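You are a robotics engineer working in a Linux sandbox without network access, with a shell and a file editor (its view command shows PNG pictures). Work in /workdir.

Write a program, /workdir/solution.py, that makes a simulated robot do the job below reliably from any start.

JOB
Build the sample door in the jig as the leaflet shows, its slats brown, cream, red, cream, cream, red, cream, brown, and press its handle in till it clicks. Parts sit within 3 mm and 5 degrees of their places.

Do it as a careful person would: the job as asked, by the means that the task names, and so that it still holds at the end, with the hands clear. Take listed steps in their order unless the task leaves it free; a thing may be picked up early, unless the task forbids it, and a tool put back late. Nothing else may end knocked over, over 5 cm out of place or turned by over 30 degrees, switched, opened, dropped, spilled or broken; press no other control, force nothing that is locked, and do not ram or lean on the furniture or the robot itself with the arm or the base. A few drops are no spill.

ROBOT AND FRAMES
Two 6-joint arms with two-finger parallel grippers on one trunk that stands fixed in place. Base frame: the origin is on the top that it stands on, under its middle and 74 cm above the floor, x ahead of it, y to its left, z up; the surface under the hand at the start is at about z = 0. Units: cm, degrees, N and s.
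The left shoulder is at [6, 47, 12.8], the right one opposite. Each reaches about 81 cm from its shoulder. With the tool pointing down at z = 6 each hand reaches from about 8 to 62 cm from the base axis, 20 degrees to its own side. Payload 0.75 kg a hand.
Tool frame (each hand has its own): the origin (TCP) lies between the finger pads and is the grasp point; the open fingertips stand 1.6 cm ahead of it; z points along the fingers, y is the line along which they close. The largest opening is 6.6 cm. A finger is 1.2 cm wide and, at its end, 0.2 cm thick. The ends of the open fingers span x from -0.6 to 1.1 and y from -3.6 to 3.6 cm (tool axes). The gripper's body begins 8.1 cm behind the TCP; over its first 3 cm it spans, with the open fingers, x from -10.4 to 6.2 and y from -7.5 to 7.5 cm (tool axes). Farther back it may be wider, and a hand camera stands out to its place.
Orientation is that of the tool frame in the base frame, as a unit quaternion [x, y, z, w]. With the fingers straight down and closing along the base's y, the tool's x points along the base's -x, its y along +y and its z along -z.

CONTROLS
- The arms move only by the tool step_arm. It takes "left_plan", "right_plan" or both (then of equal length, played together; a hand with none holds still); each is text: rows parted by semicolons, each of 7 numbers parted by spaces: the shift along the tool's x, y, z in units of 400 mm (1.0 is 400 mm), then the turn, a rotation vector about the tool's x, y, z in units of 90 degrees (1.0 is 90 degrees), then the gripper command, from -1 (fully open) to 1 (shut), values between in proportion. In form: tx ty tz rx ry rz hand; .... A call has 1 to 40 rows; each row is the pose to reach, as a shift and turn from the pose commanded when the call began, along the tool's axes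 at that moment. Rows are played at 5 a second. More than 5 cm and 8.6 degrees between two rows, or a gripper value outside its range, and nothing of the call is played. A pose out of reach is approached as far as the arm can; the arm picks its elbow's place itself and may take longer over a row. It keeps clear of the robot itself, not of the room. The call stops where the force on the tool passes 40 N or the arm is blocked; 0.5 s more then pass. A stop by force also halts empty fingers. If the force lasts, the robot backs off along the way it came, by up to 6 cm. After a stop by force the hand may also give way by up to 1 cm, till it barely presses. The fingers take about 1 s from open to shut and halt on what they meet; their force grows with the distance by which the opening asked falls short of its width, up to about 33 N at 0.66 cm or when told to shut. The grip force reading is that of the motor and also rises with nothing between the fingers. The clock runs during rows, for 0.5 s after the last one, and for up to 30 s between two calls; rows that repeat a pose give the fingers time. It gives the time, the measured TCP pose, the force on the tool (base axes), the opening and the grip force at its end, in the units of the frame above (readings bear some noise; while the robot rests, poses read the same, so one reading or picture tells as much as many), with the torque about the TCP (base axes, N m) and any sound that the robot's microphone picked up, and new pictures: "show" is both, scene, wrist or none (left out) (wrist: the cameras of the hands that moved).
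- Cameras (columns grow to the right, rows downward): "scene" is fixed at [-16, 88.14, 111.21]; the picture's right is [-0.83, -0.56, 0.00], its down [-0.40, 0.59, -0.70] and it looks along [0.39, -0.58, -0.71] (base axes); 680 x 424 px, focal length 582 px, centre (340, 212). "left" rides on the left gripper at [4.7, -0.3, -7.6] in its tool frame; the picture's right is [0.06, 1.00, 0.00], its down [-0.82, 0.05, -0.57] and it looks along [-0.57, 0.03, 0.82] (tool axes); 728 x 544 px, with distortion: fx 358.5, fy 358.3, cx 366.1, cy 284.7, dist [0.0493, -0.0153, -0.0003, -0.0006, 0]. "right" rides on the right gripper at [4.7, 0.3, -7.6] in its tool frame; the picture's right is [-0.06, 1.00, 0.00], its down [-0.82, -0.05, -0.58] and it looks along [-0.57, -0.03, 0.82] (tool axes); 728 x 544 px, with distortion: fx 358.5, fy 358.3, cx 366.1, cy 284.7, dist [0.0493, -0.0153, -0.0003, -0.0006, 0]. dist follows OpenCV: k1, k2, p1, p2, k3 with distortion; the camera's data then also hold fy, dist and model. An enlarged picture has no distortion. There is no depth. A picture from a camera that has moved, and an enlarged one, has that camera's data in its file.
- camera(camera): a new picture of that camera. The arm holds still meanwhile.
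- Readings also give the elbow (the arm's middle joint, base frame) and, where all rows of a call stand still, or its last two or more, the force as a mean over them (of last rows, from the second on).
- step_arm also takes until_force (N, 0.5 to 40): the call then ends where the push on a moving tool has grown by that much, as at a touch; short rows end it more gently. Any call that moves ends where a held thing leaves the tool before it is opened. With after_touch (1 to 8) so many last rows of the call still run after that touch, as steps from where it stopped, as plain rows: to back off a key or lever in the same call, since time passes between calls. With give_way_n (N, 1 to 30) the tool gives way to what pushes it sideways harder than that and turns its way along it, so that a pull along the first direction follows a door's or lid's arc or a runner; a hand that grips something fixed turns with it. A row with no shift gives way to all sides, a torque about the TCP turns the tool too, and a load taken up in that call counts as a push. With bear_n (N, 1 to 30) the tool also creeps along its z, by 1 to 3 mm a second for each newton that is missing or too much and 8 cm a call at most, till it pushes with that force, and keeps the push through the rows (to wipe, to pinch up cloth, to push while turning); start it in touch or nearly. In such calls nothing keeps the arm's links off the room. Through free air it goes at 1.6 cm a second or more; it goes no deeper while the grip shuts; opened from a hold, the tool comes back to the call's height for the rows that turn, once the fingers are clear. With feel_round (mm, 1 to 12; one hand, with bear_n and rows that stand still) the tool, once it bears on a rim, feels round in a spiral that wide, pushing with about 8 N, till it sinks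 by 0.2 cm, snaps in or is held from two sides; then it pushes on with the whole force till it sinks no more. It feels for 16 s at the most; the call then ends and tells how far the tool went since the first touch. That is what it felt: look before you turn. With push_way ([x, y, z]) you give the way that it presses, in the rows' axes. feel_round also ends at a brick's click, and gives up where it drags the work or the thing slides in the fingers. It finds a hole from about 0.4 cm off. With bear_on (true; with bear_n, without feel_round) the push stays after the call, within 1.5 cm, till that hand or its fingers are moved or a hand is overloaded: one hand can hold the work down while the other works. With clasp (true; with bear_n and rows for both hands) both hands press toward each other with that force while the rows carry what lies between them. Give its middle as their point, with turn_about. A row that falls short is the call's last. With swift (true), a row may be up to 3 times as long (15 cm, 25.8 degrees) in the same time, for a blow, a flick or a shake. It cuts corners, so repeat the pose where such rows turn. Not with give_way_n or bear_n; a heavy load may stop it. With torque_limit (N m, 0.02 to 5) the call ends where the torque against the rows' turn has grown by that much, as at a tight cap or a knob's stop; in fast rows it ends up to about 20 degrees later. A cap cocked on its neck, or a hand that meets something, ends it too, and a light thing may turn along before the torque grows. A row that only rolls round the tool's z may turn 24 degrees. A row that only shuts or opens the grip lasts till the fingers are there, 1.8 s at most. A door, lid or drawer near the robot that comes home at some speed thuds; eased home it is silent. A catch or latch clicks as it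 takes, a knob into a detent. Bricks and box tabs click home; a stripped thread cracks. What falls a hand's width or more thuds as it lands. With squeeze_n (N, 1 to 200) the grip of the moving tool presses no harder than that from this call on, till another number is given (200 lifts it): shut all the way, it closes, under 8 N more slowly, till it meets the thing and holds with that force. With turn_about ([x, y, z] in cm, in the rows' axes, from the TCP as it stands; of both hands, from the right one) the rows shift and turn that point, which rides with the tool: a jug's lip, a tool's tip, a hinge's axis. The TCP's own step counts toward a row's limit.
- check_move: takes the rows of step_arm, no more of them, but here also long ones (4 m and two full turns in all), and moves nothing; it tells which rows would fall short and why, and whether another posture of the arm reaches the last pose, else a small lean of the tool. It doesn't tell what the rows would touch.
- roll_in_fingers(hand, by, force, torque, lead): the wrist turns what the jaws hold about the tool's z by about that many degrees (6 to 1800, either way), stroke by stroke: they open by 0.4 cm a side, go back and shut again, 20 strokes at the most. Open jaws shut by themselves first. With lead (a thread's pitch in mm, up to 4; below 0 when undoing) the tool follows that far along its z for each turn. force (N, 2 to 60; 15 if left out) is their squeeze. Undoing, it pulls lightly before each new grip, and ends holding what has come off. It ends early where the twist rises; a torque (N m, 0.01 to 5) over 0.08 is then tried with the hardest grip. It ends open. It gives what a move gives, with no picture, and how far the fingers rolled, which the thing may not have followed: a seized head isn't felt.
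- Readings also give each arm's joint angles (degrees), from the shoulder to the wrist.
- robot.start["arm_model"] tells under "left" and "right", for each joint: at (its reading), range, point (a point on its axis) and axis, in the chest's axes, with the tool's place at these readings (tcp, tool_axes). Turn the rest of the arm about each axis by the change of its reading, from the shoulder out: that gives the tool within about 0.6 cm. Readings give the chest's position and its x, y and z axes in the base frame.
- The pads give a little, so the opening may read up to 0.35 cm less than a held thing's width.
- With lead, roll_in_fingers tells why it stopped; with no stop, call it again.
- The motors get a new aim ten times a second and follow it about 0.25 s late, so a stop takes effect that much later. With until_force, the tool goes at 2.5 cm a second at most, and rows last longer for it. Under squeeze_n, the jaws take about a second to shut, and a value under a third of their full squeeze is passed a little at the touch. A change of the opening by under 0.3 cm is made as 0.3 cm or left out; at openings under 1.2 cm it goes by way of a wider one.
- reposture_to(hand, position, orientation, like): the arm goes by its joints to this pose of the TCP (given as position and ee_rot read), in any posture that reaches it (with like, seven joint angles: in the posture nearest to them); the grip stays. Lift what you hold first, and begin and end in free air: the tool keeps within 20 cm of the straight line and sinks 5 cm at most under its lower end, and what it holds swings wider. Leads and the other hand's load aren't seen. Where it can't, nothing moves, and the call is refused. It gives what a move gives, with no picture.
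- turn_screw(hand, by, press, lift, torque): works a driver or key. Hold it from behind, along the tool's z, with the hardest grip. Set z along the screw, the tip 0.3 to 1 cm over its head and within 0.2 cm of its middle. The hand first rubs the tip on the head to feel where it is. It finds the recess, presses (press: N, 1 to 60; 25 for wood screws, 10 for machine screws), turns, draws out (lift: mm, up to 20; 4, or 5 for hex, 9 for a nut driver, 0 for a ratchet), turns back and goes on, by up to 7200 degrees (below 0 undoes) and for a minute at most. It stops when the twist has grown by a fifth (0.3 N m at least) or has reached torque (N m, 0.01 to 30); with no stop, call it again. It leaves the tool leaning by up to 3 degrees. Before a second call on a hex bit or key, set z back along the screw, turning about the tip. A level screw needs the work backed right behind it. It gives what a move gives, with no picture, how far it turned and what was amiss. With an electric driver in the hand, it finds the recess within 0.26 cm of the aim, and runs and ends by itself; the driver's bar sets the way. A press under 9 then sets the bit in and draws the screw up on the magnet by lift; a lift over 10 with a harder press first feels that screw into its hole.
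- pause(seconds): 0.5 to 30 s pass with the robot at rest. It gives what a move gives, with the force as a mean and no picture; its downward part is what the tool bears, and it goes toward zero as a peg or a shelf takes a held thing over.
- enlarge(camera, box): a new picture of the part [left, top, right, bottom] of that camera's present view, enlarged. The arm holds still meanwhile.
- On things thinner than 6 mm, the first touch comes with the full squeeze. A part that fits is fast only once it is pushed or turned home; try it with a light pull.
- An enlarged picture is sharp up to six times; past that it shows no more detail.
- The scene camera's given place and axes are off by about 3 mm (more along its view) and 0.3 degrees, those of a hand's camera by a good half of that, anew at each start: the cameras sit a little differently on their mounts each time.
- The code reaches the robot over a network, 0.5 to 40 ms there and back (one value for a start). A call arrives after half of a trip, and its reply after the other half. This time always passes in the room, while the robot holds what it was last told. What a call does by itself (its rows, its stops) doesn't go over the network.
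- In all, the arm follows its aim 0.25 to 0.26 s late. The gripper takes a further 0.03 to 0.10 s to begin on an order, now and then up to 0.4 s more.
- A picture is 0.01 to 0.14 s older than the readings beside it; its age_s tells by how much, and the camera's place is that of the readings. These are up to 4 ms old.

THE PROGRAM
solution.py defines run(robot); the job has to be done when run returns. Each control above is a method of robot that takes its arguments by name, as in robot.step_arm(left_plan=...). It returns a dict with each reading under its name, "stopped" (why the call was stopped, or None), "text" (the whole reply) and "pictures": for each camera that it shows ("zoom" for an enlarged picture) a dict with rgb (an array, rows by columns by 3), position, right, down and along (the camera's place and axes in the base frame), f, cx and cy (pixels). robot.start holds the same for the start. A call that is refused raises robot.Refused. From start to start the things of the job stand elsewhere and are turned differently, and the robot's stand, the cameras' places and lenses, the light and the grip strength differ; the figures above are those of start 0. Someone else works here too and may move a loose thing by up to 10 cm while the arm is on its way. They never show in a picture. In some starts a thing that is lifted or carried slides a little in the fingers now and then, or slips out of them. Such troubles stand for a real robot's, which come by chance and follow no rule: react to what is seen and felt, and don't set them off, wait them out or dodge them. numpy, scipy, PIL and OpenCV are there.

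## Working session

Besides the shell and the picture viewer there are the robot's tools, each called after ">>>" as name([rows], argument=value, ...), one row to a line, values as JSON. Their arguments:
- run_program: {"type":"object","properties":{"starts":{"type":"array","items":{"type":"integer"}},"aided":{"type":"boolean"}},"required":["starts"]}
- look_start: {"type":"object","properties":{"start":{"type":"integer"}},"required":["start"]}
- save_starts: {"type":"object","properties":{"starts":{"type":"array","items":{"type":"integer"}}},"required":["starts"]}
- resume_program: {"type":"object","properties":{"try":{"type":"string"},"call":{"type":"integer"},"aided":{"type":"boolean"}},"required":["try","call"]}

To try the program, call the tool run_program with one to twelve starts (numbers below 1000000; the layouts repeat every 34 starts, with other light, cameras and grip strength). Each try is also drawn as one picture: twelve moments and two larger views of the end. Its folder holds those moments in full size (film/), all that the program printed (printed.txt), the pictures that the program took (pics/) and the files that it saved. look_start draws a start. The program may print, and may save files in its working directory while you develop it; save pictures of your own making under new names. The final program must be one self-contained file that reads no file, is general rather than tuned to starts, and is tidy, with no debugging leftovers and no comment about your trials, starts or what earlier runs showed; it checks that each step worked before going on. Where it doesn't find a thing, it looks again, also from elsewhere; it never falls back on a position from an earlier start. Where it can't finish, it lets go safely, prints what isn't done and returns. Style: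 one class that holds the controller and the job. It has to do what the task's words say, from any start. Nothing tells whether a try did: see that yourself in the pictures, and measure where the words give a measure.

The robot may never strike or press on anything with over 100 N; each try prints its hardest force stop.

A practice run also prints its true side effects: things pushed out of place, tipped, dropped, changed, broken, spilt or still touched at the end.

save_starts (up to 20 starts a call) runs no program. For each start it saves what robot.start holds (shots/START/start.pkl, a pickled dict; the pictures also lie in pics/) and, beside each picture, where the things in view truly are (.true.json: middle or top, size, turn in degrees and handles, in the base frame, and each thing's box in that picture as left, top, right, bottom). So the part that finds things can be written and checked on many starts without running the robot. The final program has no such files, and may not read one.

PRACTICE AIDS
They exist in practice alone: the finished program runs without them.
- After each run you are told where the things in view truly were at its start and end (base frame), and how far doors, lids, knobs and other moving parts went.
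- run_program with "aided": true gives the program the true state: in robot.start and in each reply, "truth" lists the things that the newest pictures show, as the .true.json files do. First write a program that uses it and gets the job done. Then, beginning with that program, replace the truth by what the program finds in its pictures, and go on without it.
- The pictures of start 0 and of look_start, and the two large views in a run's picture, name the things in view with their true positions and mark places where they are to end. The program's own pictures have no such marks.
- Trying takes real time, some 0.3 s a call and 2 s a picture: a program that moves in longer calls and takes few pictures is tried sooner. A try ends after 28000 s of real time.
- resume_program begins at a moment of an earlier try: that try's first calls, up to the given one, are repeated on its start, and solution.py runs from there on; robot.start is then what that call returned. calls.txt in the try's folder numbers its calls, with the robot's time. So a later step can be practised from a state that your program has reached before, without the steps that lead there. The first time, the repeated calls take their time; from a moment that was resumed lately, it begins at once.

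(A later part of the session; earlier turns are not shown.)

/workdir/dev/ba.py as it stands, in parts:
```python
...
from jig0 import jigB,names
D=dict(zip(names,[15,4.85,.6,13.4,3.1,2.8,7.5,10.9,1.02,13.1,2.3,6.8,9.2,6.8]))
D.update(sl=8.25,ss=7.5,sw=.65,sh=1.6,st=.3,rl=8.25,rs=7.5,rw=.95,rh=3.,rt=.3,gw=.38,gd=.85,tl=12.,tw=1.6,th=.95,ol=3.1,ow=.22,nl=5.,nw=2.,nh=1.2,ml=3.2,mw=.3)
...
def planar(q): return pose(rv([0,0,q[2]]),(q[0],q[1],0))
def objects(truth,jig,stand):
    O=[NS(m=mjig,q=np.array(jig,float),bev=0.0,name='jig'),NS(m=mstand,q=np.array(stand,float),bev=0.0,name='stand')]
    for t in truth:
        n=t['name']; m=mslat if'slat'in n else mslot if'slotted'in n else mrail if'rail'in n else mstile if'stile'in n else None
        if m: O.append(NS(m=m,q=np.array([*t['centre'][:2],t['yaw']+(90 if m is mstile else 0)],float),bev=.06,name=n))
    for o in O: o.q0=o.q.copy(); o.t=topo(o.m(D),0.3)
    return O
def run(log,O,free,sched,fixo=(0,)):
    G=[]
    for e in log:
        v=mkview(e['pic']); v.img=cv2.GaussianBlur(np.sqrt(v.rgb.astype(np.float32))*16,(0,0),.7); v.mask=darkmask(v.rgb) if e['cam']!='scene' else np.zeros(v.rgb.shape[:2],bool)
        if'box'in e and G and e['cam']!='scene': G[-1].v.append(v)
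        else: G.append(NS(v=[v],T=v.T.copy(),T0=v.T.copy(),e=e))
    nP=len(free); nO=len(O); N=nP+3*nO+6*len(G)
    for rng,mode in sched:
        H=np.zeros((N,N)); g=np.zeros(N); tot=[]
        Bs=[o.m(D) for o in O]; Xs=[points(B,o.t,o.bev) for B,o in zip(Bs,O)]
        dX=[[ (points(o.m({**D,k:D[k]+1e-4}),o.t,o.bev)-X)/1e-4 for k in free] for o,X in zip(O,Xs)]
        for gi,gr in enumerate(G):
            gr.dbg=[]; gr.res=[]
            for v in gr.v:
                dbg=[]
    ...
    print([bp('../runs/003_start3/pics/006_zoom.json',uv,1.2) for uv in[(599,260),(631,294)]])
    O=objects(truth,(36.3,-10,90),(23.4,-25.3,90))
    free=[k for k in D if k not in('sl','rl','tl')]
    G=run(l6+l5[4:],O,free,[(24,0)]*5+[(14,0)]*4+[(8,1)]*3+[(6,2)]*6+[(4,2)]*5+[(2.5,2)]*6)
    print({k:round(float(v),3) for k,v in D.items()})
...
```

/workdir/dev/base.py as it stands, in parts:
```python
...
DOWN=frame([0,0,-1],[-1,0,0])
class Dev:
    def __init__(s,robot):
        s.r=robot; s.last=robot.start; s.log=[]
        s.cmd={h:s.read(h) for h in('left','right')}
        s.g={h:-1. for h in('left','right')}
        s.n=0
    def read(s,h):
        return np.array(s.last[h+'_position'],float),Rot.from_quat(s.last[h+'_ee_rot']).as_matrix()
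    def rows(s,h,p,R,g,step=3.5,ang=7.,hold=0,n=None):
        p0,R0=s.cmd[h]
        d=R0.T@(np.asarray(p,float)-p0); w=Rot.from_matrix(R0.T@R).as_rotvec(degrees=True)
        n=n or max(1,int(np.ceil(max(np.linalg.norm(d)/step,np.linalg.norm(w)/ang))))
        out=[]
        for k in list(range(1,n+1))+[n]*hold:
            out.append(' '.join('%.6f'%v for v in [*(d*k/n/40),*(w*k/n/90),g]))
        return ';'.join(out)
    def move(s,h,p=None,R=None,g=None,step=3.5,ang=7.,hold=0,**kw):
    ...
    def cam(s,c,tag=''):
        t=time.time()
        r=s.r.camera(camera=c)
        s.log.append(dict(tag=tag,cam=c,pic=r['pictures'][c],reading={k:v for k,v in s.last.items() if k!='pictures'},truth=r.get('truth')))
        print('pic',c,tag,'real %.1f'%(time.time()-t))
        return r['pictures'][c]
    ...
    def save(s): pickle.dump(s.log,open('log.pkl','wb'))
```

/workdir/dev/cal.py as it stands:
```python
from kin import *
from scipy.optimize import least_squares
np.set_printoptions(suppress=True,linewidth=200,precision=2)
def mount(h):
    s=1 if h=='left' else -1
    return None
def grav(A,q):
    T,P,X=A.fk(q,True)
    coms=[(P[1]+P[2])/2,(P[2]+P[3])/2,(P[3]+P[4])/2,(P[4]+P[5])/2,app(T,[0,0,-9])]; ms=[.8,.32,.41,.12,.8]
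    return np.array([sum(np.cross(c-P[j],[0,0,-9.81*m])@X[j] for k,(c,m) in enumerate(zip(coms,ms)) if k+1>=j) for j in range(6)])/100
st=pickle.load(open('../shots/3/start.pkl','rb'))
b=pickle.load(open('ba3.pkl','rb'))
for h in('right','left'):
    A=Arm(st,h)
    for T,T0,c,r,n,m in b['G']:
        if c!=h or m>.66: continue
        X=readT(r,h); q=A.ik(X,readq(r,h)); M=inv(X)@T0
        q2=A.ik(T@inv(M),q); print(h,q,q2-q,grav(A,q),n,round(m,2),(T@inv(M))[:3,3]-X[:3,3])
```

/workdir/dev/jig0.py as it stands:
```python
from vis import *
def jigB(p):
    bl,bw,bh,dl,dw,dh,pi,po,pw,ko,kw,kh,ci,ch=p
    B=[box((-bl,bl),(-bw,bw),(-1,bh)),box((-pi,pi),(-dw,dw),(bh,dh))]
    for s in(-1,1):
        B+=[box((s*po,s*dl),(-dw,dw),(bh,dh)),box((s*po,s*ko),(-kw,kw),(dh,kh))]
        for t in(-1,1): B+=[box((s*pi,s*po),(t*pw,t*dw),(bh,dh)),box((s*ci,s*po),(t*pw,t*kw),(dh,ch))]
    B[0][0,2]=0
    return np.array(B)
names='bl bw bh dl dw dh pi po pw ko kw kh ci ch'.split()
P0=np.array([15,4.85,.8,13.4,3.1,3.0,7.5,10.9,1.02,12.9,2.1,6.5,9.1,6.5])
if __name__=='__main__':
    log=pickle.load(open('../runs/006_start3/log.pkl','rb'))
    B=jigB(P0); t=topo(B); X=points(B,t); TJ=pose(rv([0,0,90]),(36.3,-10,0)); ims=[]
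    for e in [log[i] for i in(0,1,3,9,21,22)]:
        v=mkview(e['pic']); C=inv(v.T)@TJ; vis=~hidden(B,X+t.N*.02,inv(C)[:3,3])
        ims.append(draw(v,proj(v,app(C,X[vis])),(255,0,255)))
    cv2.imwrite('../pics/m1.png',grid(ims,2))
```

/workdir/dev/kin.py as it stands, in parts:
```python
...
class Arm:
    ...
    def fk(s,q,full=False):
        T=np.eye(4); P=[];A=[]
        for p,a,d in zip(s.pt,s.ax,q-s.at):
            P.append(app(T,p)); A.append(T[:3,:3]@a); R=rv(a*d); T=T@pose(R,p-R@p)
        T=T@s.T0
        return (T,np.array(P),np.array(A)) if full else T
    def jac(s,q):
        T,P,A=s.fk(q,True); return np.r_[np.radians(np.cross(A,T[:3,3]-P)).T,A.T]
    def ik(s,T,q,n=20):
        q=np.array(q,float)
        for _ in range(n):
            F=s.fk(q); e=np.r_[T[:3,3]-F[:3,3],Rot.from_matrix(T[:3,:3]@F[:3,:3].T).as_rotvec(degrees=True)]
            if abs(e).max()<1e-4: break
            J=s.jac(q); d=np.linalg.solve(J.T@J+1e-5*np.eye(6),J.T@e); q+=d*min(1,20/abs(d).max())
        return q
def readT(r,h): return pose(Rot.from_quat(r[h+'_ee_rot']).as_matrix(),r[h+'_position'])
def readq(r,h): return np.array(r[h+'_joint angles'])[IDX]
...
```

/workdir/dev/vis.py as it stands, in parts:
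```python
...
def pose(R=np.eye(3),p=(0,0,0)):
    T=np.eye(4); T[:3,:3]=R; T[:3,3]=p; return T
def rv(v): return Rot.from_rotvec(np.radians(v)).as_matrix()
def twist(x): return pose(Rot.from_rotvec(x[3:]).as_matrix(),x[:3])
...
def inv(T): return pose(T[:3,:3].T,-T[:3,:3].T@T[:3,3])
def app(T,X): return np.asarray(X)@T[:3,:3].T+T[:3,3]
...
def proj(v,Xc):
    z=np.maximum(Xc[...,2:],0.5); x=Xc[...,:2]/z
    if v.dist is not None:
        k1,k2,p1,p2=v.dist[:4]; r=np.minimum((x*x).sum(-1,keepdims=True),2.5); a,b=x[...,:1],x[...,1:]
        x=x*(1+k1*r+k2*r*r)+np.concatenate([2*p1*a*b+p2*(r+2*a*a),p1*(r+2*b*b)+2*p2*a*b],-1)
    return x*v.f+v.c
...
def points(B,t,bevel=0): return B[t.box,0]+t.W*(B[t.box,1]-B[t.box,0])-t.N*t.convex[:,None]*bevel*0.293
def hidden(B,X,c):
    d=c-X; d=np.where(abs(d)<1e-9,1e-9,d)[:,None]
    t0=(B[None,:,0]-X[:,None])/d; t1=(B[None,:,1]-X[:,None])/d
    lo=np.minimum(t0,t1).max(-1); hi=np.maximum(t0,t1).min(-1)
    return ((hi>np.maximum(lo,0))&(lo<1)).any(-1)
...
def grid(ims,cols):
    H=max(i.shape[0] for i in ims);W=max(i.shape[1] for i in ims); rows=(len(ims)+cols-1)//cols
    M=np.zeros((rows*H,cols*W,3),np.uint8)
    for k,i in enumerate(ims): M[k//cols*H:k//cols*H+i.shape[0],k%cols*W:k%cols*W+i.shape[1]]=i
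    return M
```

```bash
cd /workdir/dev; python3 - <<'E'
s=open('ba.py').read()
s=s.replace("D=dict(zip(names,[15,4.85,.6,13.4,3.1,2.8,7.5,10.9,1.02,13.1,2.3,6.8,9.2,6.8]))","D=dict(zip(names,[15,4.95,.8,13.5,3.03,2.85,7.5,10.78,1.01,13.,2.16,6.8,9.17,6.8]))")
s=s.replace("(23.4,-25.3,90)","(22.0,-26.7,90)").replace("not in('sl','rl','tl')","not in('sl','rl','tl','sh','rh','th')")
s=s.replace("    nP=len(free);","    for gr in G: coarse(gr,O)\n    nP=len(free);")
s=s.replace("def run(",'''def coarse(gr,O):
    if gr.e['cam']=='scene': return
    v=gr.v[0]; img=cv2.GaussianBlur(v.img,(0,0),2.5); gx=cv2.Sobel(img,-1,1,0); gy=cv2.Sobel(img,-1,0,1)
    S=np.dstack([(gx*gx).sum(-1),(gx*gy).sum(-1),(gy*gy).sum(-1)]); S[v.mask]=0
    Xs=[];Ds=[]
    for o in O:
        B=o.m(D); X=points(B,o.t); To=planar(o.q); ok=~hidden(B,X+o.t.N*.04,app(inv(To),gr.T[:3,3]))&(X[:,2]>.1)
        Xs.append(app(To,X[ok])); Ds.append(To[:3,o.t.axis[ok]].T)
    X=np.vstack(Xs); Dd=np.vstack(Ds); Xc=app(inv(gr.T),X); uv=proj(v,Xc)
    ok=(Xc[:,2]>3)&(abs(uv-[364,272])<[400,300]).all(1)&(np.linalg.norm(Xc,axis=1)<60); X=X[ok][::3]; Dd=Dd[ok][::3]
    tg=proj(v,app(inv(gr.T),X+.1*Dd))-proj(v,app(inv(gr.T),X)); tg/=np.linalg.norm(tg,axis=1,keepdims=True); n=np.c_[-tg[:,1],tg[:,0]]; nn=np.c_[n[:,0]**2,2*n[:,0]*n[:,1],n[:,1]**2]
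    c=np.array(gr.e['reading'][gr.e['cam']+'_position']); best=np.zeros(6)
    for g in(np.array([(0,0,0,*w) for w in itertools.product(np.arange(-7,7.1,1),repeat=3)]),)+tuple(np.random.randn(1500,6)*np.array([.5,.5,.5,1,1,1])*k for k in(1,.6,.3)):
        g=g+best; R=Rot.from_rotvec(g[:,3:],degrees=True).as_matrix()
        Y=np.einsum('kji,knj->kni',R,X[None]-c-g[:,None,:3])+c; uv=proj(v,app(inv(gr.T),Y))
        val=cv2.remap(S,uv.astype(np.float32),None,cv2.INTER_LINEAR); sc=(np.maximum((val*nn).sum(-1),0)**.25).sum(1); best=g[sc.argmax()]
    R=rv(best[3:]); gr.T=pose(R,c-R@c+best[:3])@gr.T
def run(''')
s=s.replace("[(24,0)]*5+[(14,0)]*4+[(8,1)]*3","[(10,0)]*4+[(8,1)]*3")
open('ba.py','w').write(s)
E
time python3 ba.py | grep -v '^right\|^left'; sed -i 's/m>.66/m>.7/' cal.py; python3 cal.py
```

```text
[array([ 23.96108122, -21.97931219,   1.2       ]), array([ 20.46315314, -21.9087172 ,   1.2       ])]
10 0 48386 1.49
10 0 48622 1.186
10 0 48731 1.121
10 0 48805 1.089
8 1 48115 1.021
8 1 48412 0.834
8 1 48474 0.765
6 2 47527 0.694
6 2 47492 0.631
6 2 47420 0.605
6 2 47395 0.592
6 2 47468 0.584
6 2 47472 0.579
4 2 46149 0.545
4 2 46091 0.526
4 2 46072 0.516
4 2 46069 0.511
4 2 46053 0.508
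2.5 2 44961 0.486
2.5 2 44926 0.475
2.5 2 44852 0.469
2.5 2 44798 0.464
2.5 2 44782 0.462
2.5 2 44809 0.459
{'bl': 15.031, 'bw': 4.946, 'bh': 0.824, 'dl': 13.502, 'dw': 3.004, 'dh': 2.988, 'pi': 7.47, 'po': 10.758, 'pw': 1.005, 'ko': 12.987, 'kw': 2.151, 'kh': 6.847, 'ci': 9.149, 'ch': 6.856, 'sl': 8.25, 'ss': 7.421, 'sw': 0.644, 'sh': 1.6, 'st': 0.295, 'rl': 8.25, 'rs': 7.462, 'rw': 0.942, 'rh': 3.0, 'rt': 0.302, 'gw': 0.282, 'gd': 0.878, 'tl': 12.0, 'tw': 1.608, 'th': 0.95, 'ol': 3.0, 'ow': 0.165, 'nl': 4.834, 'nw': 1.78, 'nh': 1.129, 'ml': 3.034, 'mw': 0.234}
jig [ 36.05 -10.01  90.01] [-0.25 -0.01  0.01]
stand [ 22.   -26.89  89.98] [-0.   -0.19 -0.02]
grooved oak stile [ 47.36 -41.66   2.57] [ 0.06 -0.06 -0.43]
grooved oak stile [ 43.51 -51.48  10.78] [ 0.01 -0.08 -0.22]
plain oak rail [ 24.75  -9.39 -94.62] [-0.05  0.01  0.38]
walnut slat [ 42.7   21.88 -85.24] [-0.   -0.02 -0.24]
maple slat [ 24.19  26.02 -89.88] [-0.01  0.02  0.12]
cherry slat [  54.61  -16.37 -123.7 ] [0.01 0.03 0.3 ]
maple slat [ 33.64  24.98 -95.92] [0.04 0.08 0.08]
plain oak rail [ 22.78 -37.86  17.81] [-0.02  0.04 -0.19]
maple slat [ 49.08  16.09 -81.16] [-0.02 -0.01 -0.16]
cherry slat [  12.27    8.7  -105.77] [-0.03 -0.    0.23]
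maple slat [ 19.39  16.35 -97.57] [-0.01  0.05 -0.57]
walnut slat [32.84  8.51 -5.38] [ 0.04  0.01 -0.38]
slotted oak rail [ 10.98 -14.77 -72.69] [-0.02 -0.07  0.31]
scene scene 1398 0.3 [-0.06  0.07  0.12] [-0.01  0.08 -0.  ] [-0.05  0.05 -0.03]
right [ 50.58  27.26  48.33   2.87 107.82  51.44] [-0.29  2.32 -3.36 -0.42  2.71 -0.35] [ 0.    7.67  3.84 -0.04 -0.05  0.  ] 1943 0.49 [ 0.45 -0.07 -0.23]
right [ 70.7    7.67  85.76 -19.57  81.35  72.28] [-1.12  0.45 -0.09  0.13  0.37 -1.19] [ 0.    6.1   4.11  0.31  0.08 -0.  ] 1612 0.67 [ 0.68 -0.42 -0.3 ]
right [ 68.93 -14.51 116.92 -23.12  56.33  48.08] [-1.43  0.79 -0.35  0.4   0.29 -1.5 ] [ 0.    3.93  4.28  0.29  0.29 -0.  ] 1236 0.35 [ 0.73 -0.32 -0.33]
right [ 39.13   5.39  88.17  10.85  77.16 -52.22] [-0.48  1.15 -0.91  0.08  0.9  -0.46] [ 0.    5.93  4.17 -0.17  0.14 -0.  ] 1353 0.34 [ 0.37 -0.11 -0.36]
right [ 54.06  35.48  38.74  -6.75 113.75 -38.6 ] [-0.6   1.82 -2.64 -0.13  1.82 -1.  ] [ 0.    8.22  3.74  0.1  -0.13  0.  ] 1353 0.43 [ 0.52 -0.17 -0.25]
right [ 44.58  24.78  62.12   4.21  94.18 -84.99] [-0.41  1.04 -1.08 -0.03  1.02 -0.43] [ 0.    7.62  4.   -0.07 -0.02 -0.  ] 1425 0.35 [ 0.33 -0.17 -0.3 ]
right [53.97 13.9  74.98 -2.89 87.76 24.02] [-0.8   1.2  -1.21  0.04  1.29 -0.92] [ 0.    6.69  4.08  0.05  0.05 -0.  ] 1421 0.35 [ 0.55 -0.26 -0.29]
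right [ 62.21  19.61  66.7  -10.76  92.69  81.34] [-0.86  0.74 -0.56  0.02  0.86 -0.98] [ 0.    7.19  4.03  0.17  0.02 -0.  ] 1579 0.39 [ 0.57 -0.39 -0.3 ]
right [ 91.95   8.22 106.26 -47.37  75.47 108.14] [-1.37  0.03  0.38 -0.39 -0.12 -0.81] [ 0.    5.67  3.62  0.6  -0.23 -0.  ] 1326 0.49 [ 0.96 -0.41 -0.12]
right [36.72 21.2  79.74  6.73 89.32 36.11] [ 0.61 -1.09  1.7  -1.51 -1.28  0.58] [ 0.    7.09  3.79 -0.11 -0.16  0.  ] 567 0.51 [-0.24 -0.27 -0.1 ]
right [ 40.08  10.16  95.69   3.31  72.07 -51.01] [-0.34  1.08 -0.88 -0.13  0.88 -0.37] [ 0.    6.15  3.91 -0.05  0.03 -0.  ] 1461 0.35 [ 0.28 -0.13 -0.33]
right [ 40.95  -7.48 121.86   2.3   41.34  -5.85] [-0.66  1.3  -0.87  0.13  0.72 -0.89] [ 0.    4.45  4.05 -0.02  0.38 -0.  ] 876 0.49 [ 0.44 -0.14 -0.41]
right [ 13.7  -24.82 138.22  -3.31  55.07  15.51] [-0.58  1.87 -0.65  0.23  0.02 -0.57] [ 0.    2.44  3.88  0.04  0.18 -0.  ] 324 0.34 [ 0.32 -0.11 -0.45]
right [ 22.71   2.5  104.66 -12.8   69.58  76.53] [-2.42  5.23 -8.29  3.09  7.15 -2.69] [ 0.    5.37  3.91  0.18  0.04 -0.  ] 518 0.48 [ 1.63 -0.15  0.55]
right [ -9.22   4.68 101.56  12.32  71.61 -82.73] [ 0.3   0.84 -0.23  0.22  0.14  0.28] [ 0.    5.59  3.91 -0.18  0.03 -0.  ] 452 0.23 [ 0.11  0.26 -0.43]
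right [ 19.02  40.46  45.87 -12.26  95.83  97.67] [-1.16  0.62 -2.66  2.06  2.18 -1.45] [ 0.    8.81  3.98  0.2  -0.03 -0.  ] 356 0.3 [ 0.1  -0.35  0.67]
right [ 72.68 -22.76 139.76   1.96  63.68  71.64] [-0.42  1.89 -0.4  -0.84  0.32  0.57] [ 0.    2.35  3.58 -0.02 -0.01  0.  ] 596 0.49 [ 0.39 -0.13 -0.49]
right [ 69.04 -33.31 148.21   0.24  58.47 -10.97] [-1.63  1.09  0.3  -0.02 -0.32 -1.72] [ 0.    1.45  3.76 -0.    0.11 -0.  ] 574 0.31 [ 0.43 -0.32 -0.48]
right [ 56.66 -22.69 141.57   7.03  61.82 -96.92] [-6.31  0.2   0.99  4.29  0.35 -8.57] [ 0.    2.29  3.52 -0.09 -0.01 -0.  ] 132 0.39 [ 0.5  -0.77 -0.32]
right [ 80.48  -6.42 115.55  -1.82  74.07 -19.09] [ 3.38  0.43 -0.36 -4.39  1.73  4.46] [ 0.    4.27  3.75  0.03 -0.05  0.  ] 437 0.61 [-0.3  -0.26  0.09]
right [ 57.11 -12.47 125.31   0.27  70.38  26.7 ] [-1.03  0.81  0.15 -0.23  0.07 -1.14] [ 0.    3.53  3.66 -0.   -0.05  0.  ] 1075 0.4 [ 0.38 -0.4  -0.43]
right [ 63.9   -7.31 121.86  -5.41  60.55  36.35] [-0.95  0.96 -0.1  -0.24  0.26 -0.83] [ 0.    4.16  3.74  0.07  0.08 -0.  ] 760 0.37 [ 0.49 -0.34 -0.47]
left [ 57.35  47.5   13.62   3.58 121.6   59.34] [-0.   -4.11  3.01  3.19 -5.73  2.03] [ 0.    8.74  3.48 -0.04 -0.04 -0.  ] 1891 0.47 [-0.43 -1.28  2.44]
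left [ 77.24  -2.65 107.38 -27.37  57.29  58.83] [ 0.91 -0.65  0.35  2.74 -1.5   3.03] [0.   5.12 4.2  0.35 0.23 0.  ] 1658 0.3 [-1.39 -0.61  0.04]
left [57.3   5.94 89.62 -0.39 68.51 -2.62] [ 0.35 -1.29  1.31  2.57 -2.73  2.67] [0.   6.08 4.26 0.01 0.25 0.  ] 1777 0.44 [-0.8  -0.79  0.48]
left [ 48.79  10.96  82.46   9.24  74.61 -42.94] [-0.11 -1.75  2.32  3.06 -3.67  1.89] [ 0.    6.53  4.21 -0.14  0.19  0.  ] 1825 0.41 [-0.51 -0.69  0.48]
left [ 42.58  25.67  67.36  17.65  83.76 -89.09] [-0.34 -1.96  2.9   3.23 -3.99  1.36] [ 0.    7.77  4.08 -0.28  0.05  0.  ] 1396 0.37 [-0.27 -0.68  0.56]
left [59.34 16.54 73.66 -1.11 81.32 29.38] [ 0.08 -1.54  1.94  3.14 -3.11  2.12] [0.   7.03 4.16 0.02 0.14 0.  ] 1564 0.39 [-0.88 -0.75  0.33]
left [67.04 25.04 60.16 -9.4  89.77 86.76] [ 0.2  -1.31  1.79  3.21 -2.93  2.37] [0.   7.73 4.09 0.15 0.08 0.  ] 1656 0.43 [-1.06 -0.8   0.1 ]
left [ 95.    17.35  95.25 -48.8   74.98 113.75] [ 0.59  0.11 -0.61  3.91 -1.19  1.82] [ 0.    6.65  3.71  0.62 -0.2   0.  ] 1829 0.69 [-1.45 -0.32 -0.75]
left [43.08 24.58 78.28 11.19 82.78 40.49] [-0.06 -1.82  2.74  3.15 -3.84  1.88] [ 0.    7.44  3.84 -0.17 -0.09 -0.  ] 901 0.45 [-0.53 -0.82  0.24]
left [ 47.19  13.75  95.24   6.26  64.27 -44.92] [-0.07 -1.56  2.02  3.03 -3.41  2.13] [ 0.    6.51  3.92 -0.09  0.11  0.  ] 1385 0.43 [-0.43 -0.71  0.38]
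left [ 50.93  -1.48 121.39  -1.08  31.67   7.42] [ 0.04 -1.25  1.31  2.93 -2.76  2.31] [0.   4.97 3.93 0.01 0.44 0.  ] 885 0.62 [-0.33 -0.45  0.55]
real	1m11.434s
user	1m30.010s
sys	0m3.700s
```

```bash
cd /workdir; cat > solution.py <<'E'
import sys; sys.path.insert(0,'/workdir/dev')
from base import *
from kin import Arm,readT,readq,pose
def run(robot):
    d=Dev(robot)
    d.move('left',[25,45,20],DOWN)
    d.move('right',[25,-30,20],DOWN)
    h='right'; A=Arm(robot.start,h)
    R=rv([0,0,40])@rv([0,-12,0])@DOWN
    d.move(h,[32,-15,20],R,hold=3)
    q0=A.ik(pose(R,[32,-15,20]),readq(d.last,h))
    out=[]
    for j in range(6):
        s=[.12,.12,.15,.3,.3,.3][j]
        for k in list(range(1,9))+list(range(7,-9,-1))+list(range(-7,1)):
            q=q0.copy(); q[j]+=s*k; T=A.fk(q)
            d.move(h,T[:3,3],T[:3,:3],hold=1)
            if k%2==0: d.cam(h,(j,k))
            out.append((j,k,q,{a:b for a,b in d.last.items() if a!='pictures'}))
    pickle.dump(out,open('steps.pkl','wb'))
    d.save()
E
```

```text
(no output)
```

>>> run_program(starts=[3])

```text
start 3: the program ran to its end; ended at 188 s after 291 calls; force stops 0; side effects: none; picture: runs/007_start3/film.png
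truly, at the start (base frame, cm): grooved oak stile middle [47.3, -41.6, 1.0], turned -87.0 degrees; grooved oak stile middle [43.5, -51.4, 1.0], turned -79.0 degrees; plain oak rail middle [24.8, -9.4, 1.5], turned -95.0 degrees; walnut slat middle [42.7, 21.9, 0.8], turned -85.0 degrees; maple slat middle [24.2, 26.0, 0.8], turned -90.0 degrees; cherry slat middle [54.6, -16.4, 0.8], turned -124.0 degrees; maple slat middle [33.6, 24.9, 0.8], turned -96.0 degrees; plain oak rail middle [22.8, -37.9, 1.5], turned 18.0 degrees; maple slat middle [49.1, 16.1, 0.8], turned -81.0 degrees; cherry slat middle [12.3, 8.7, 0.8], turned -106.0 degrees; maple slat middle [19.4, 16.3, 0.8], turned -97.0 degrees; walnut slat middle [32.8, 8.5, 0.8], turned -5.0 degrees; slotted oak rail middle [11.0, -14.7, 1.5], turned -73.0 degrees; brass carrying handle middle [12.6, -27.3, 0.7], turned -7.0 degrees; leaflet middle [62.6, 25.5, 13.3], turned -90.0 degrees
truly, at the end (base frame, cm): grooved oak stile middle [47.3, -41.6, 1.0], turned -87.0 degrees; grooved oak stile middle [43.5, -51.4, 1.0], turned -79.0 degrees; plain oak rail middle [24.8, -9.4, 1.5], turned -95.0 degrees; walnut slat middle [42.7, 21.9, 0.8], turned -85.0 degrees; maple slat middle [24.2, 26.0, 0.8], turned -90.0 degrees; cherry slat middle [54.6, -16.4, 0.8], turned -124.0 degrees; maple slat middle [33.6, 24.9, 0.8], turned -96.0 degrees; plain oak rail middle [22.8, -37.9, 1.5], turned 18.0 degrees; maple slat middle [49.1, 16.1, 0.8], turned -81.0 degrees; cherry slat middle [12.3, 8.7, 0.8], turned -106.0 degrees; maple slat middle [19.4, 16.3, 0.8], turned -97.0 degrees; walnut slat middle [32.8, 8.5, 0.8], turned -5.0 degrees; slotted oak rail middle [11.0, -14.7, 1.5], turned -73.0 degrees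; brass carrying handle middle [12.6, -27.3, 0.7], turned -7.0 degrees; leaflet middle [62.6, 25.5, 13.3], turned -90.0 degrees
0, 93.4, -3.6, 72.5, 12.4] t 175.1 real 0.5 None
pic right (5, -2) real 0.5
right cmd [ 32. -15.  20.] err [ 0.05 -0.05 -0.36] [-0.8 -0.5 -0.2] F [0.3, -0.4, -0.4] w 6.61 J [52.5, 2.9, 0.0, 93.4, -3.6, 72.5, 12.4] t 176.1 real 0.5 None
right cmd [ 32. -15.  20.] err [ 0.05 -0.04 -0.36] [-0.9 -0.5 -0.1] F [-0.3, 0.1, 0.4] w 6.61 J [52.5, 2.9, 0.0, 93.4, -3.6, 72.5, 12.0] t 177.0 real 0.5 None
pic right (5, -4) real 0.6
right cmd [ 32. -15.  20.] err [ 0.04 -0.05 -0.36] [-0.9 -0.5 -0. ] F [0.1, -0.8, -0.8] w 6.61 J [52.5, 2.9, 0.0, 93.4, -3.6, 72.5, 11.5] t 177.9 real 0.5 None
right cmd [ 32. -15.  20.] err [ 0.04 -0.05 -0.36] [-0.8 -0.4 -0.3] F [-0.4, -0.4, -1.2] w 6.61 J [52.5, 2.9, 0.0, 93.4, -3.6, 72.5, 11.5] t 178.8 real 0.5 None
pic right (5, -6) real 0.7
right cmd [ 32. -15.  20.] err [ 0.03 -0.05 -0.36] [-0.8 -0.3 -0.1] F [-0.5, 0.3, -0.6] w 6.61 J [52.5, 2.9, 0.0, 93.4, -3.5, 72.5, 11.1] t 179.8 real 0.5 None
right cmd [ 32. -15.  20.] err [ 0.03 -0.05 -0.36] [-0.8 -0.3  0.1] F [-0.4, -0.2, 0.1] w 6.61 J [52.5, 2.9, 0.0, 93.4, -3.5, 72.5, 10.6] t 180.7 real 0.5 None
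pic right (5, -8) real 0.6
right cmd [ 32. -15.  20.] err [ 0.03 -0.05 -0.36] [-0.9 -0.4  0.4] F [-0.5, 0.1, 0.0] w 6.61 J [52.4, 2.9, 0.0, 93.4, -3.5, 72.5, 10.6] t 181.7 real 0.5 None
right cmd [ 32. -15.  20.] err [ 0.03 -0.05 -0.36] [-0.9 -0.4  0.3] F [-0.2, -0.1, 0.4] w 6.61 J [52.4, 2.9, 0.0, 93.4, -3.5, 72.5, 11.0] t 182.6 real 0.5 None
pic right (5, -6) real 0.6
right cmd [ 32. -15.  20.] err [ 0.03 -0.05 -0.36] [-0.9 -0.4  0.2] F [0.1, -0.6, -0.6] w 6.61 J [52.5, 2.9, 0.0, 93.4, -3.5, 72.5, 11.4] t 183.6 real 0.5 None
right cmd [ 32. -15.  20.] err [ 0.03 -0.05 -0.36] [-0.9 -0.4  0. ] F [0.0, 0.2, 0.2] w 6.61 J [52.5, 2.9, 0.0, 93.4, -3.5, 72.5, 11.8] t 184.5 real 0.5 None
pic right (5, -4) real 0.5
right cmd [ 32. -15.  20.] err [ 0.02 -0.05 -0.37] [-1.  -0.4  0.3] F [0.8, 0.3, 0.8] w 6.61 J [52.5, 2.9, 0.0, 93.4, -3.5, 72.5, 11.8] t 185.5 real 0.5 None
right cmd [ 32. -15.  20.] err [ 0.02 -0.06 -0.37] [-0.9 -0.4  0.3] F [-0.3, 0.4, 0.5] w 6.61 J [52.5, 2.9, 0.0, 93.4, -3.5, 72.5, 12.2] t 186.4 real 0.5 None
pic right (5, -2) real 0.6
right cmd [ 32. -15.  20.] err [ 0.   -0.09 -0.37] [-1.1 -0.4  0.2] F [-0.9, -0.6, -0.2] w 6.61 J [52.5, 2.9, 0.0, 93.4, -3.5, 72.6, 12.5] t 187.3 real 0.5 None
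right cmd [ 32. -15.  20.] err [-0.03 -0.13 -0.37] [-1.1 -0.3  0.1] F [-1.1, -1.1, -2.2] w 6.61 J [52.5, 2.9, 0.0, 93.4, -3.5, 72.8, 12.9] t 188.3 real 0.5 None
pic right (5, 0) real 0.6
```

```bash
cd /workdir/dev; python3 -c "import matplotlib" ; cat > plot.py <<'E'
import cv2,numpy as np
COL=[(200,0,0),(0,0,220),(0,150,0),(0,140,255),(160,0,160),(90,90,90),(160,160,0)]
def plot(series,title='',W=460,H=260,dots=True):
    im=np.full((H,W,3),255,np.uint8)
    xs=np.concatenate([s[0] for s in series]); ys=np.concatenate([s[1] for s in series]); x0,x1,y0,y1=xs.min(),xs.max()+1e-9,ys.min(),ys.max()+1e-9
    f=lambda x,y:(int(45+(x-x0)/(x1-x0)*(W-55)),int(H-20-(y-y0)/(y1-y0)*(H-42)))
    for y in np.linspace(y0,y1,5): cv2.line(im,f(x0,y),f(x1,y),(225,225,225)); cv2.putText(im,'%.2f'%y,(0,f(x0,y)[1]+4),0,.38,(0,0,0))
    for x in np.linspace(x0,x1,5): cv2.putText(im,'%.1f'%x,(f(x,y0)[0]-15,H-4),0,.38,(0,0,0))
    for c,s in zip(COL,series):
        P=[f(x,y) for x,y in zip(s[0],s[1])]
        if len(s)<3:
            for a,b in zip(P,P[1:]): cv2.line(im,a,b,c,1,cv2.LINE_AA)
        if dots:
            for a in P: cv2.circle(im,a,2,c,-1)
    cv2.putText(im,title,(50,13),0,.45,(0,0,0)); return im
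E
cat > an1.py <<'E'
from kin import *
from plot import plot
import ba
st=pickle.load(open('../shots/3/start.pkl','rb')); A=Arm(st,'right')
S=pickle.load(open('../runs/007_start3/steps.pkl','rb')); L=pickle.load(open('../runs/007_start3/log.pkl','rb'))
ba.D.update(pickle.load(open('ba3.pkl','rb'))['D'])
import json
O=ba.objects(json.load(open('../shots/3/pics/000_scene.true.json'))['things'],(36.05,-10.01,90),(22,-26.89,90))
def co(gr,O): gr.T=gr.T@twist(np.array([0,0,0,0,0,0.])); gr.T=pose(rv([-1,.7,-.1]),[0,0,0])@pose(gr.T[:3,:3]); gr.T[:3,3]=gr.T0[:3,3]+[.6,-.1,-.3]
ba.coarse=co
G=ba.run(L,O,['bl'],[(6,0)]*3+[(4,1)]*2+[(2.5,1)]*3)
pickle.dump([(g.T,g.T0) for g in G],open('an1.pkl','wb'))
E
time python3 an1.py; cat > an2.py <<'E'
from kin import *
from plot import plot
st=pickle.load(open('../shots/3/start.pkl','rb')); A=Arm(st,'right')
S=pickle.load(open('../runs/007_start3/steps.pkl','rb')); G=pickle.load(open('an1.pkl','rb'))
M=inv(readT(S[1][3],'right'))@G[0][1]
ims=[]
for j in range(6):
    s=[x for x in S if x[0]==j]; g=G[16*j:16*j+16]
    qc=np.array([x[2] for x in s]); qr=np.array([readq(x[3],'right') for x in s]); 
    qi=np.array([A.ik(T0@inv(M),qc[0]) for T,T0 in g]); qt=np.array([A.ik(T@inv(M),qc[0]) for T,T0 in g]); n=np.arange(len(s))
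    ims.append(plot([(n,qc[:,j]-qc[-1,j]),(n,qr[:,j]-qc[-1,j])],f'joint {j} cmd(blue) read(red)'))
    Jc=A.jac(qc[0])[:,j]; w=np.array([1,1,1,.3,.3,.3])
    def d(T,T0): return np.r_[T[:3,3]-T0[:3,3],Rot.from_matrix(T[:3,:3]@T0[:3,:3].T).as_rotvec(degrees=True)]
    E=np.array([d(T@inv(M),T0@inv(M)) for T,T0 in g]); E-=E.mean(0)
    ims.append(plot([(n[1::2],E[:,k]) for k in range(3)],'true-read pos cm')); ims.append(plot([(n[1::2],E[:,k]) for k in range(3,6)],'true-read rot deg'))
cv2.imwrite('../pics/m1.png',grid(ims,3))
E
python3 an2.py
```

```text
6 0 67474 0.716
6 0 67277 0.507
6 0 67162 0.476
4 1 66594 0.453
4 1 66555 0.282
2.5 1 66248 0.24
2.5 1 66260 0.225
2.5 1 66252 0.221Traceback (most recent call last):
  File "<string>", line 1, in <module>
    import matplotlib
ModuleNotFoundError: No module named 'matplotlib'

real	0m17.154s
user	0m16.724s
sys	0m0.585s
```

View /workdir/pics/m1.png

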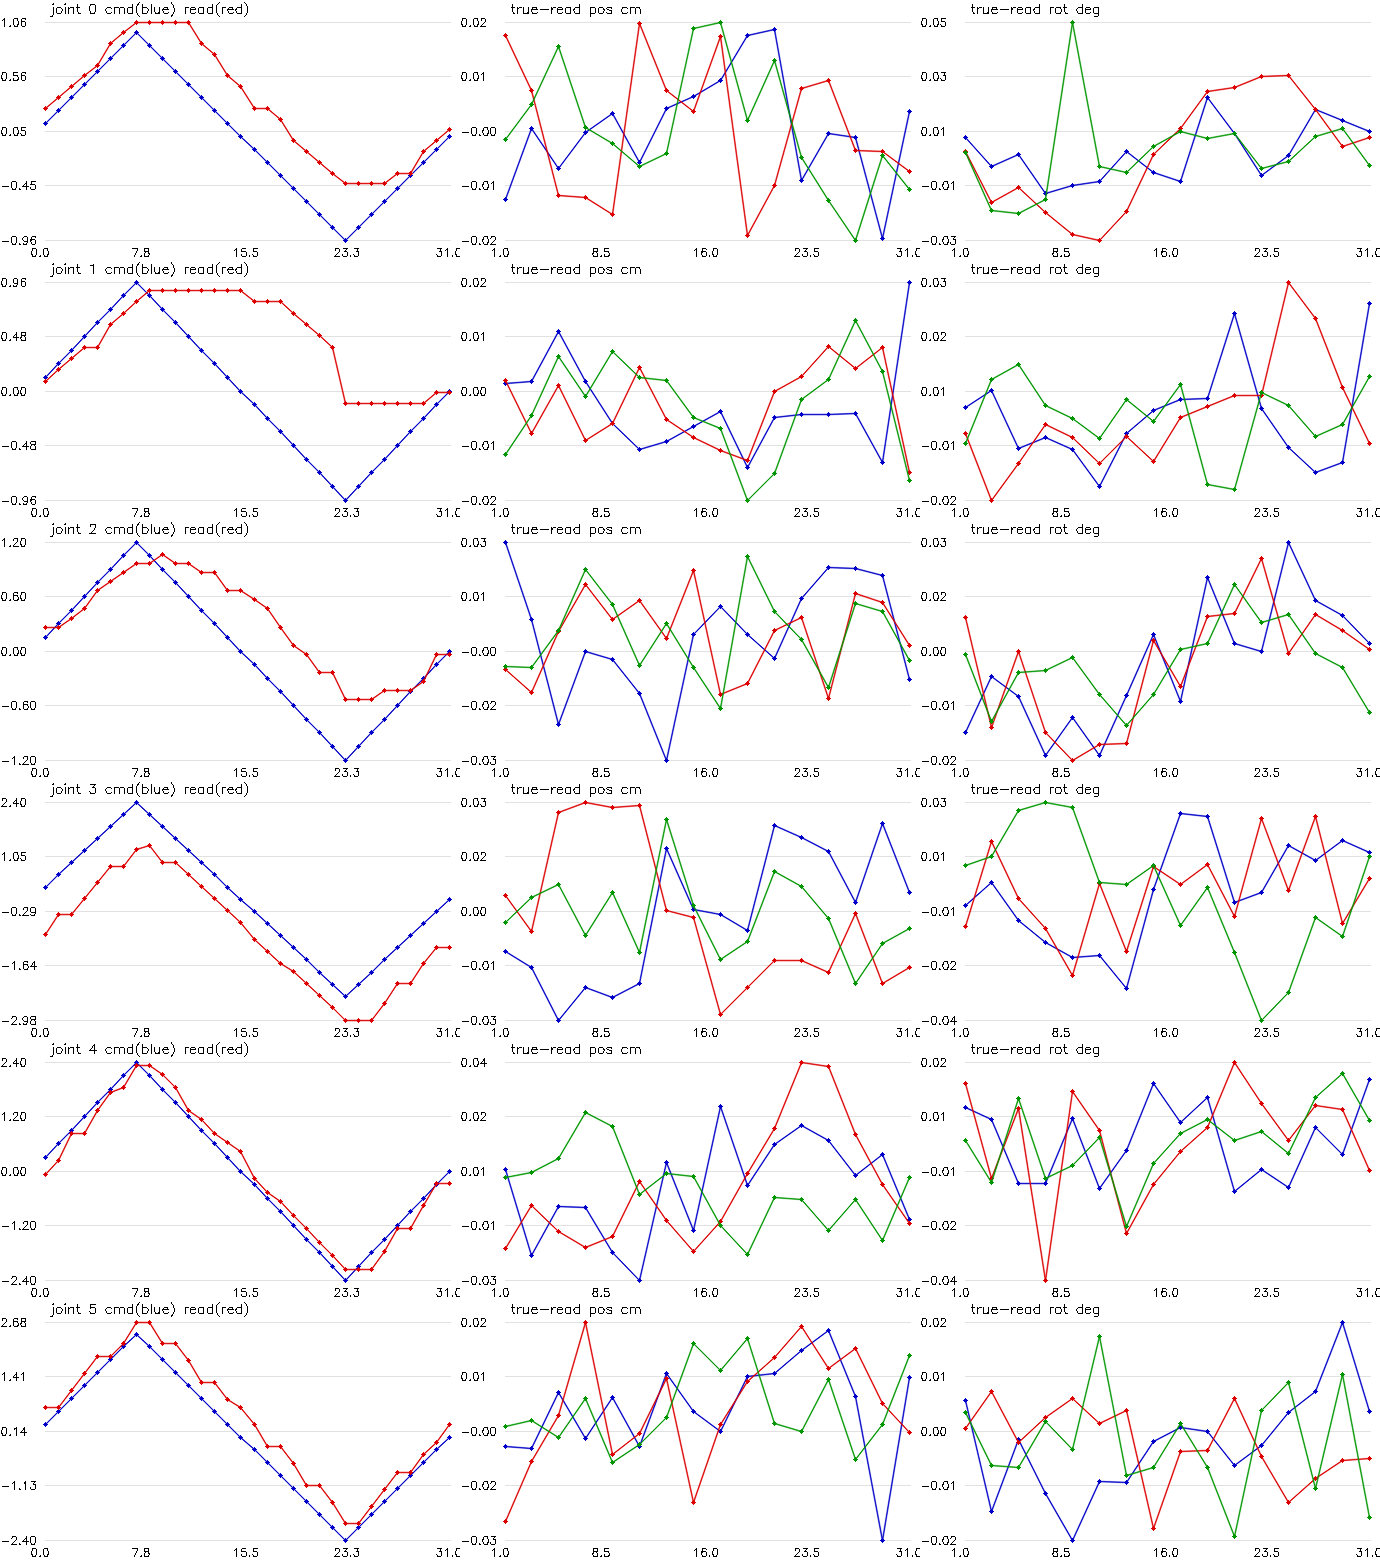

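```bash
cd /workdir; sed -i 's/^class Dev:/import builtins\n_f=None\ndef print(*a,**k):\n    global _f\n    _f=_f or open("dev.txt","w")\n    builtins.print(*a,file=_f,flush=True)\nclass Dev:/' dev/base.py; cat > solution.py <<'E'
import sys; sys.path.insert(0,'/workdir/dev')
from base import *
from kin import Arm,readT,readq,pose
def run(robot):
    d=Dev(robot)
    d.move('left',[25,45,20],DOWN)
    d.move('right',[25,-30,20],DOWN)
    h='right'; A=Arm(robot.start,h)
    R=rv([0,0,40])@rv([0,-12,0])@DOWN
    d.move(h,[32,-15,20],R,hold=3)
    q0=A.ik(pose(R,[32,-15,20]),readq(d.last,h))
    out=[]
    for j in range(5):
        s=[.03,.04,.04,.06,.06][j]
        for k in list(range(1,25))+list(range(23,-30,-1)):
            q=q0.copy(); q[j]+=s*k; T=A.fk(q)
            d.move(h,T[:3,3],T[:3,:3],hold=1)
            out.append((j,k,q,{a:b for a,b in d.last.items() if a!='pictures'}))
        q0=q
    pickle.dump(out,open('steps.pkl','wb'))
    print(robot.check_move(right_plan=d.rows(h,[70,20,20],R,-1)))
    print(robot.check_move(right_plan=d.rows(h,[30,-20,20],R,-1)))
    r=d.move(h,[45,5,20],R); print(r['text'])
E
```

```text
(no output)
```

>>> run_program(starts=[3])

```text
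start 3: the program ran to its end; ended at 364 s after 391 calls; force stops 0; side effects: none; picture: runs/008_start3/film.png
truly, at the start (base frame, cm): grooved oak stile middle [47.3, -41.6, 1.0], turned -87.0 degrees; grooved oak stile middle [43.5, -51.4, 1.0], turned -79.0 degrees; plain oak rail middle [24.8, -9.4, 1.5], turned -95.0 degrees; walnut slat middle [42.7, 21.9, 0.8], turned -85.0 degrees; maple slat middle [24.2, 26.0, 0.8], turned -90.0 degrees; cherry slat middle [54.6, -16.4, 0.8], turned -124.0 degrees; maple slat middle [33.6, 24.9, 0.8], turned -96.0 degrees; plain oak rail middle [22.8, -37.9, 1.5], turned 18.0 degrees; maple slat middle [49.1, 16.1, 0.8], turned -81.0 degrees; cherry slat middle [12.3, 8.7, 0.8], turned -106.0 degrees; maple slat middle [19.4, 16.3, 0.8], turned -97.0 degrees; walnut slat middle [32.8, 8.5, 0.8], turned -5.0 degrees; slotted oak rail middle [11.0, -14.7, 1.5], turned -73.0 degrees; brass carrying handle middle [12.6, -27.3, 0.7], turned -7.0 degrees; leaflet middle [62.6, 25.5, 13.3], turned -90.0 degrees
truly, at the end (base frame, cm): grooved oak stile middle [47.3, -41.6, 1.0], turned -87.0 degrees; grooved oak stile middle [43.5, -51.4, 1.0], turned -79.0 degrees; plain oak rail middle [24.8, -9.4, 1.5], turned -95.0 degrees; walnut slat middle [42.7, 21.9, 0.8], turned -85.0 degrees; maple slat middle [24.2, 26.0, 0.8], turned -90.0 degrees; cherry slat middle [54.6, -16.4, 0.8], turned -124.0 degrees; maple slat middle [33.6, 24.9, 0.8], turned -96.0 degrees; plain oak rail middle [22.8, -37.9, 1.5], turned 18.0 degrees; maple slat middle [49.1, 16.1, 0.8], turned -81.0 degrees; cherry slat middle [12.3, 8.7, 0.8], turned -106.0 degrees; maple slat middle [19.4, 16.3, 0.8], turned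 -97.0 degrees; walnut slat middle [32.8, 8.5, 0.8], turned -5.0 degrees; slotted oak rail middle [11.0, -14.7, 1.5], turned -73.0 degrees; brass carrying handle middle [12.6, -27.3, 0.7], turned -7.0 degrees; leaflet middle [62.6, 25.5, 13.3], turned -90.0 degrees
```

```bash
cd /workdir/dev; R=$(ls -d ../runs/* | tail -1); tail -28 $R/dev.txt | cut -c1-900 | grep -v '^left'; cat > an2.py <<'E'
from kin import *
from plot import plot
import sys
st=pickle.load(open('../shots/3/start.pkl','rb')); A=Arm(st,'right')
S=pickle.load(open(sys.argv[1]+'/steps.pkl','rb'))
ims=[]
for j in range(5):
    s=[x for x in S if x[0]==j]
    qc=np.array([x[2] for x in s]); P=np.array([x[3]['right_position'] for x in s]); n=np.arange(len(s)); J=A.jac(qc[0])[:3,j]
    qr=(P-A.fk(qc[0])[:3,3])@J/(J@J); print(j,np.linalg.norm(J))
    ims.append(plot([(n,qc[:,j]-qc[0,j]),(n,qr-qr[0])],f'joint {j} cmd(blue) read(red)',700,330))
cv2.imwrite('../pics/m1.png',grid(ims,2))
E
python3 an2.py $R
```

```text
right cmd [ 33.43 -15.12  21.71] err [-0.14 -0.42 -0.35] [-1.5 -0.2  0.4] F [-0.2, 0.6, -0.2] w 6.61 J [51.5, 1.3, 0.0, 92.7, -5.4, 71.5, 12.6] t 359.6 real 0.5 None
right cmd [ 33.44 -15.11  21.71] err [-0.15 -0.43 -0.35] [-1.5 -0.2  0.4] F [0.4, 1.1, 0.5] w 6.61 J [51.5, 1.3, 0.0, 92.7, -5.4, 71.5, 12.6] t 360.5 real 0.5 None
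right cmd [ 33.45 -15.09  21.72] err [-0.16 -0.45 -0.36] [-1.6 -0.1  0.4] F [-0.1, 0.0, -0.4] w 6.61 J [51.5, 1.3, 0.0, 92.7, -5.4, 71.4, 12.6] t 361.4 real 0.5 None
right cmd [ 33.47 -15.07  21.72] err [-0.16 -0.44 -0.35] [-1.4 -0.3  0.4] F [0.1, 0.4, 0.5] w 6.61 J [51.5, 1.3, 0.0, 92.7, -5.4, 71.3, 12.6] t 362.4 real 0.5 None
{'stopped': None, 'text': 'right hand would fall short: row 6, 7, 8, 9, 10, 11, 12, 13, 14, 15 (row 6: the arm is stretched; short by 3.1 cm and 0.0 degrees; no clear posture reaches the last pose from here)', 'right hand would fall short': 'row 6, 7, 8, 9, 10, 11, 12, 13, 14, 15 (row 6: the arm is stretched; short by 3.1 cm and 0.0 degrees; no clear posture reaches the last pose from here)', 'pictures': {}}
{'stopped': None, 'text': 'every row is in reach', 'every row is in reach': '', 'pictures': {}}
right cmd [45.  5. 20.] err [-3.05 -5.9  -0.18] [-0.8 -1.5 -0.3] F [-2.9, -3.3, -0.7] w 6.61 J [53.5, 48.8, 0.0, 19.2, -4.4, 100.1, 12.4] t 364.3 real 1.0 None
time_s: 364.3
right_position: [41.95, -0.9, 19.82]
right_ee_rot: [-0.339, 0.934, 0.025, 0.108]
right_force: [-2.9, -3.3, -0.7]
right_torque: [0.05, -0.06, 0.01]
right_grip_width: 6.61
right_grip_force: 0.0
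right_joint angles: [53.5, 48.8, 0.0, 19.2, -4.4, 100.1, 12.4]
right_elbow: [21.8, -25.69, 28.13]
right hand out of reach, approached as far as the arm can: row 6 (row 6: the arm is stretched; short by 3.0 cm and 1.0 degrees)
right joints allow a turn about the tool's z of: [160.0, -180.0]
chest position: [0.01, -0.01, 12.79]
chest axes: [[1.0, 0.0, 0.0], [0.0, 1.0, 0.0], [0.0, 0.0, 1.0]]
0 0.7196431225099734
1 0.730404173624639
2 0.710062582623147
3 0.33270030470073236
4 0.3485853385114711
```

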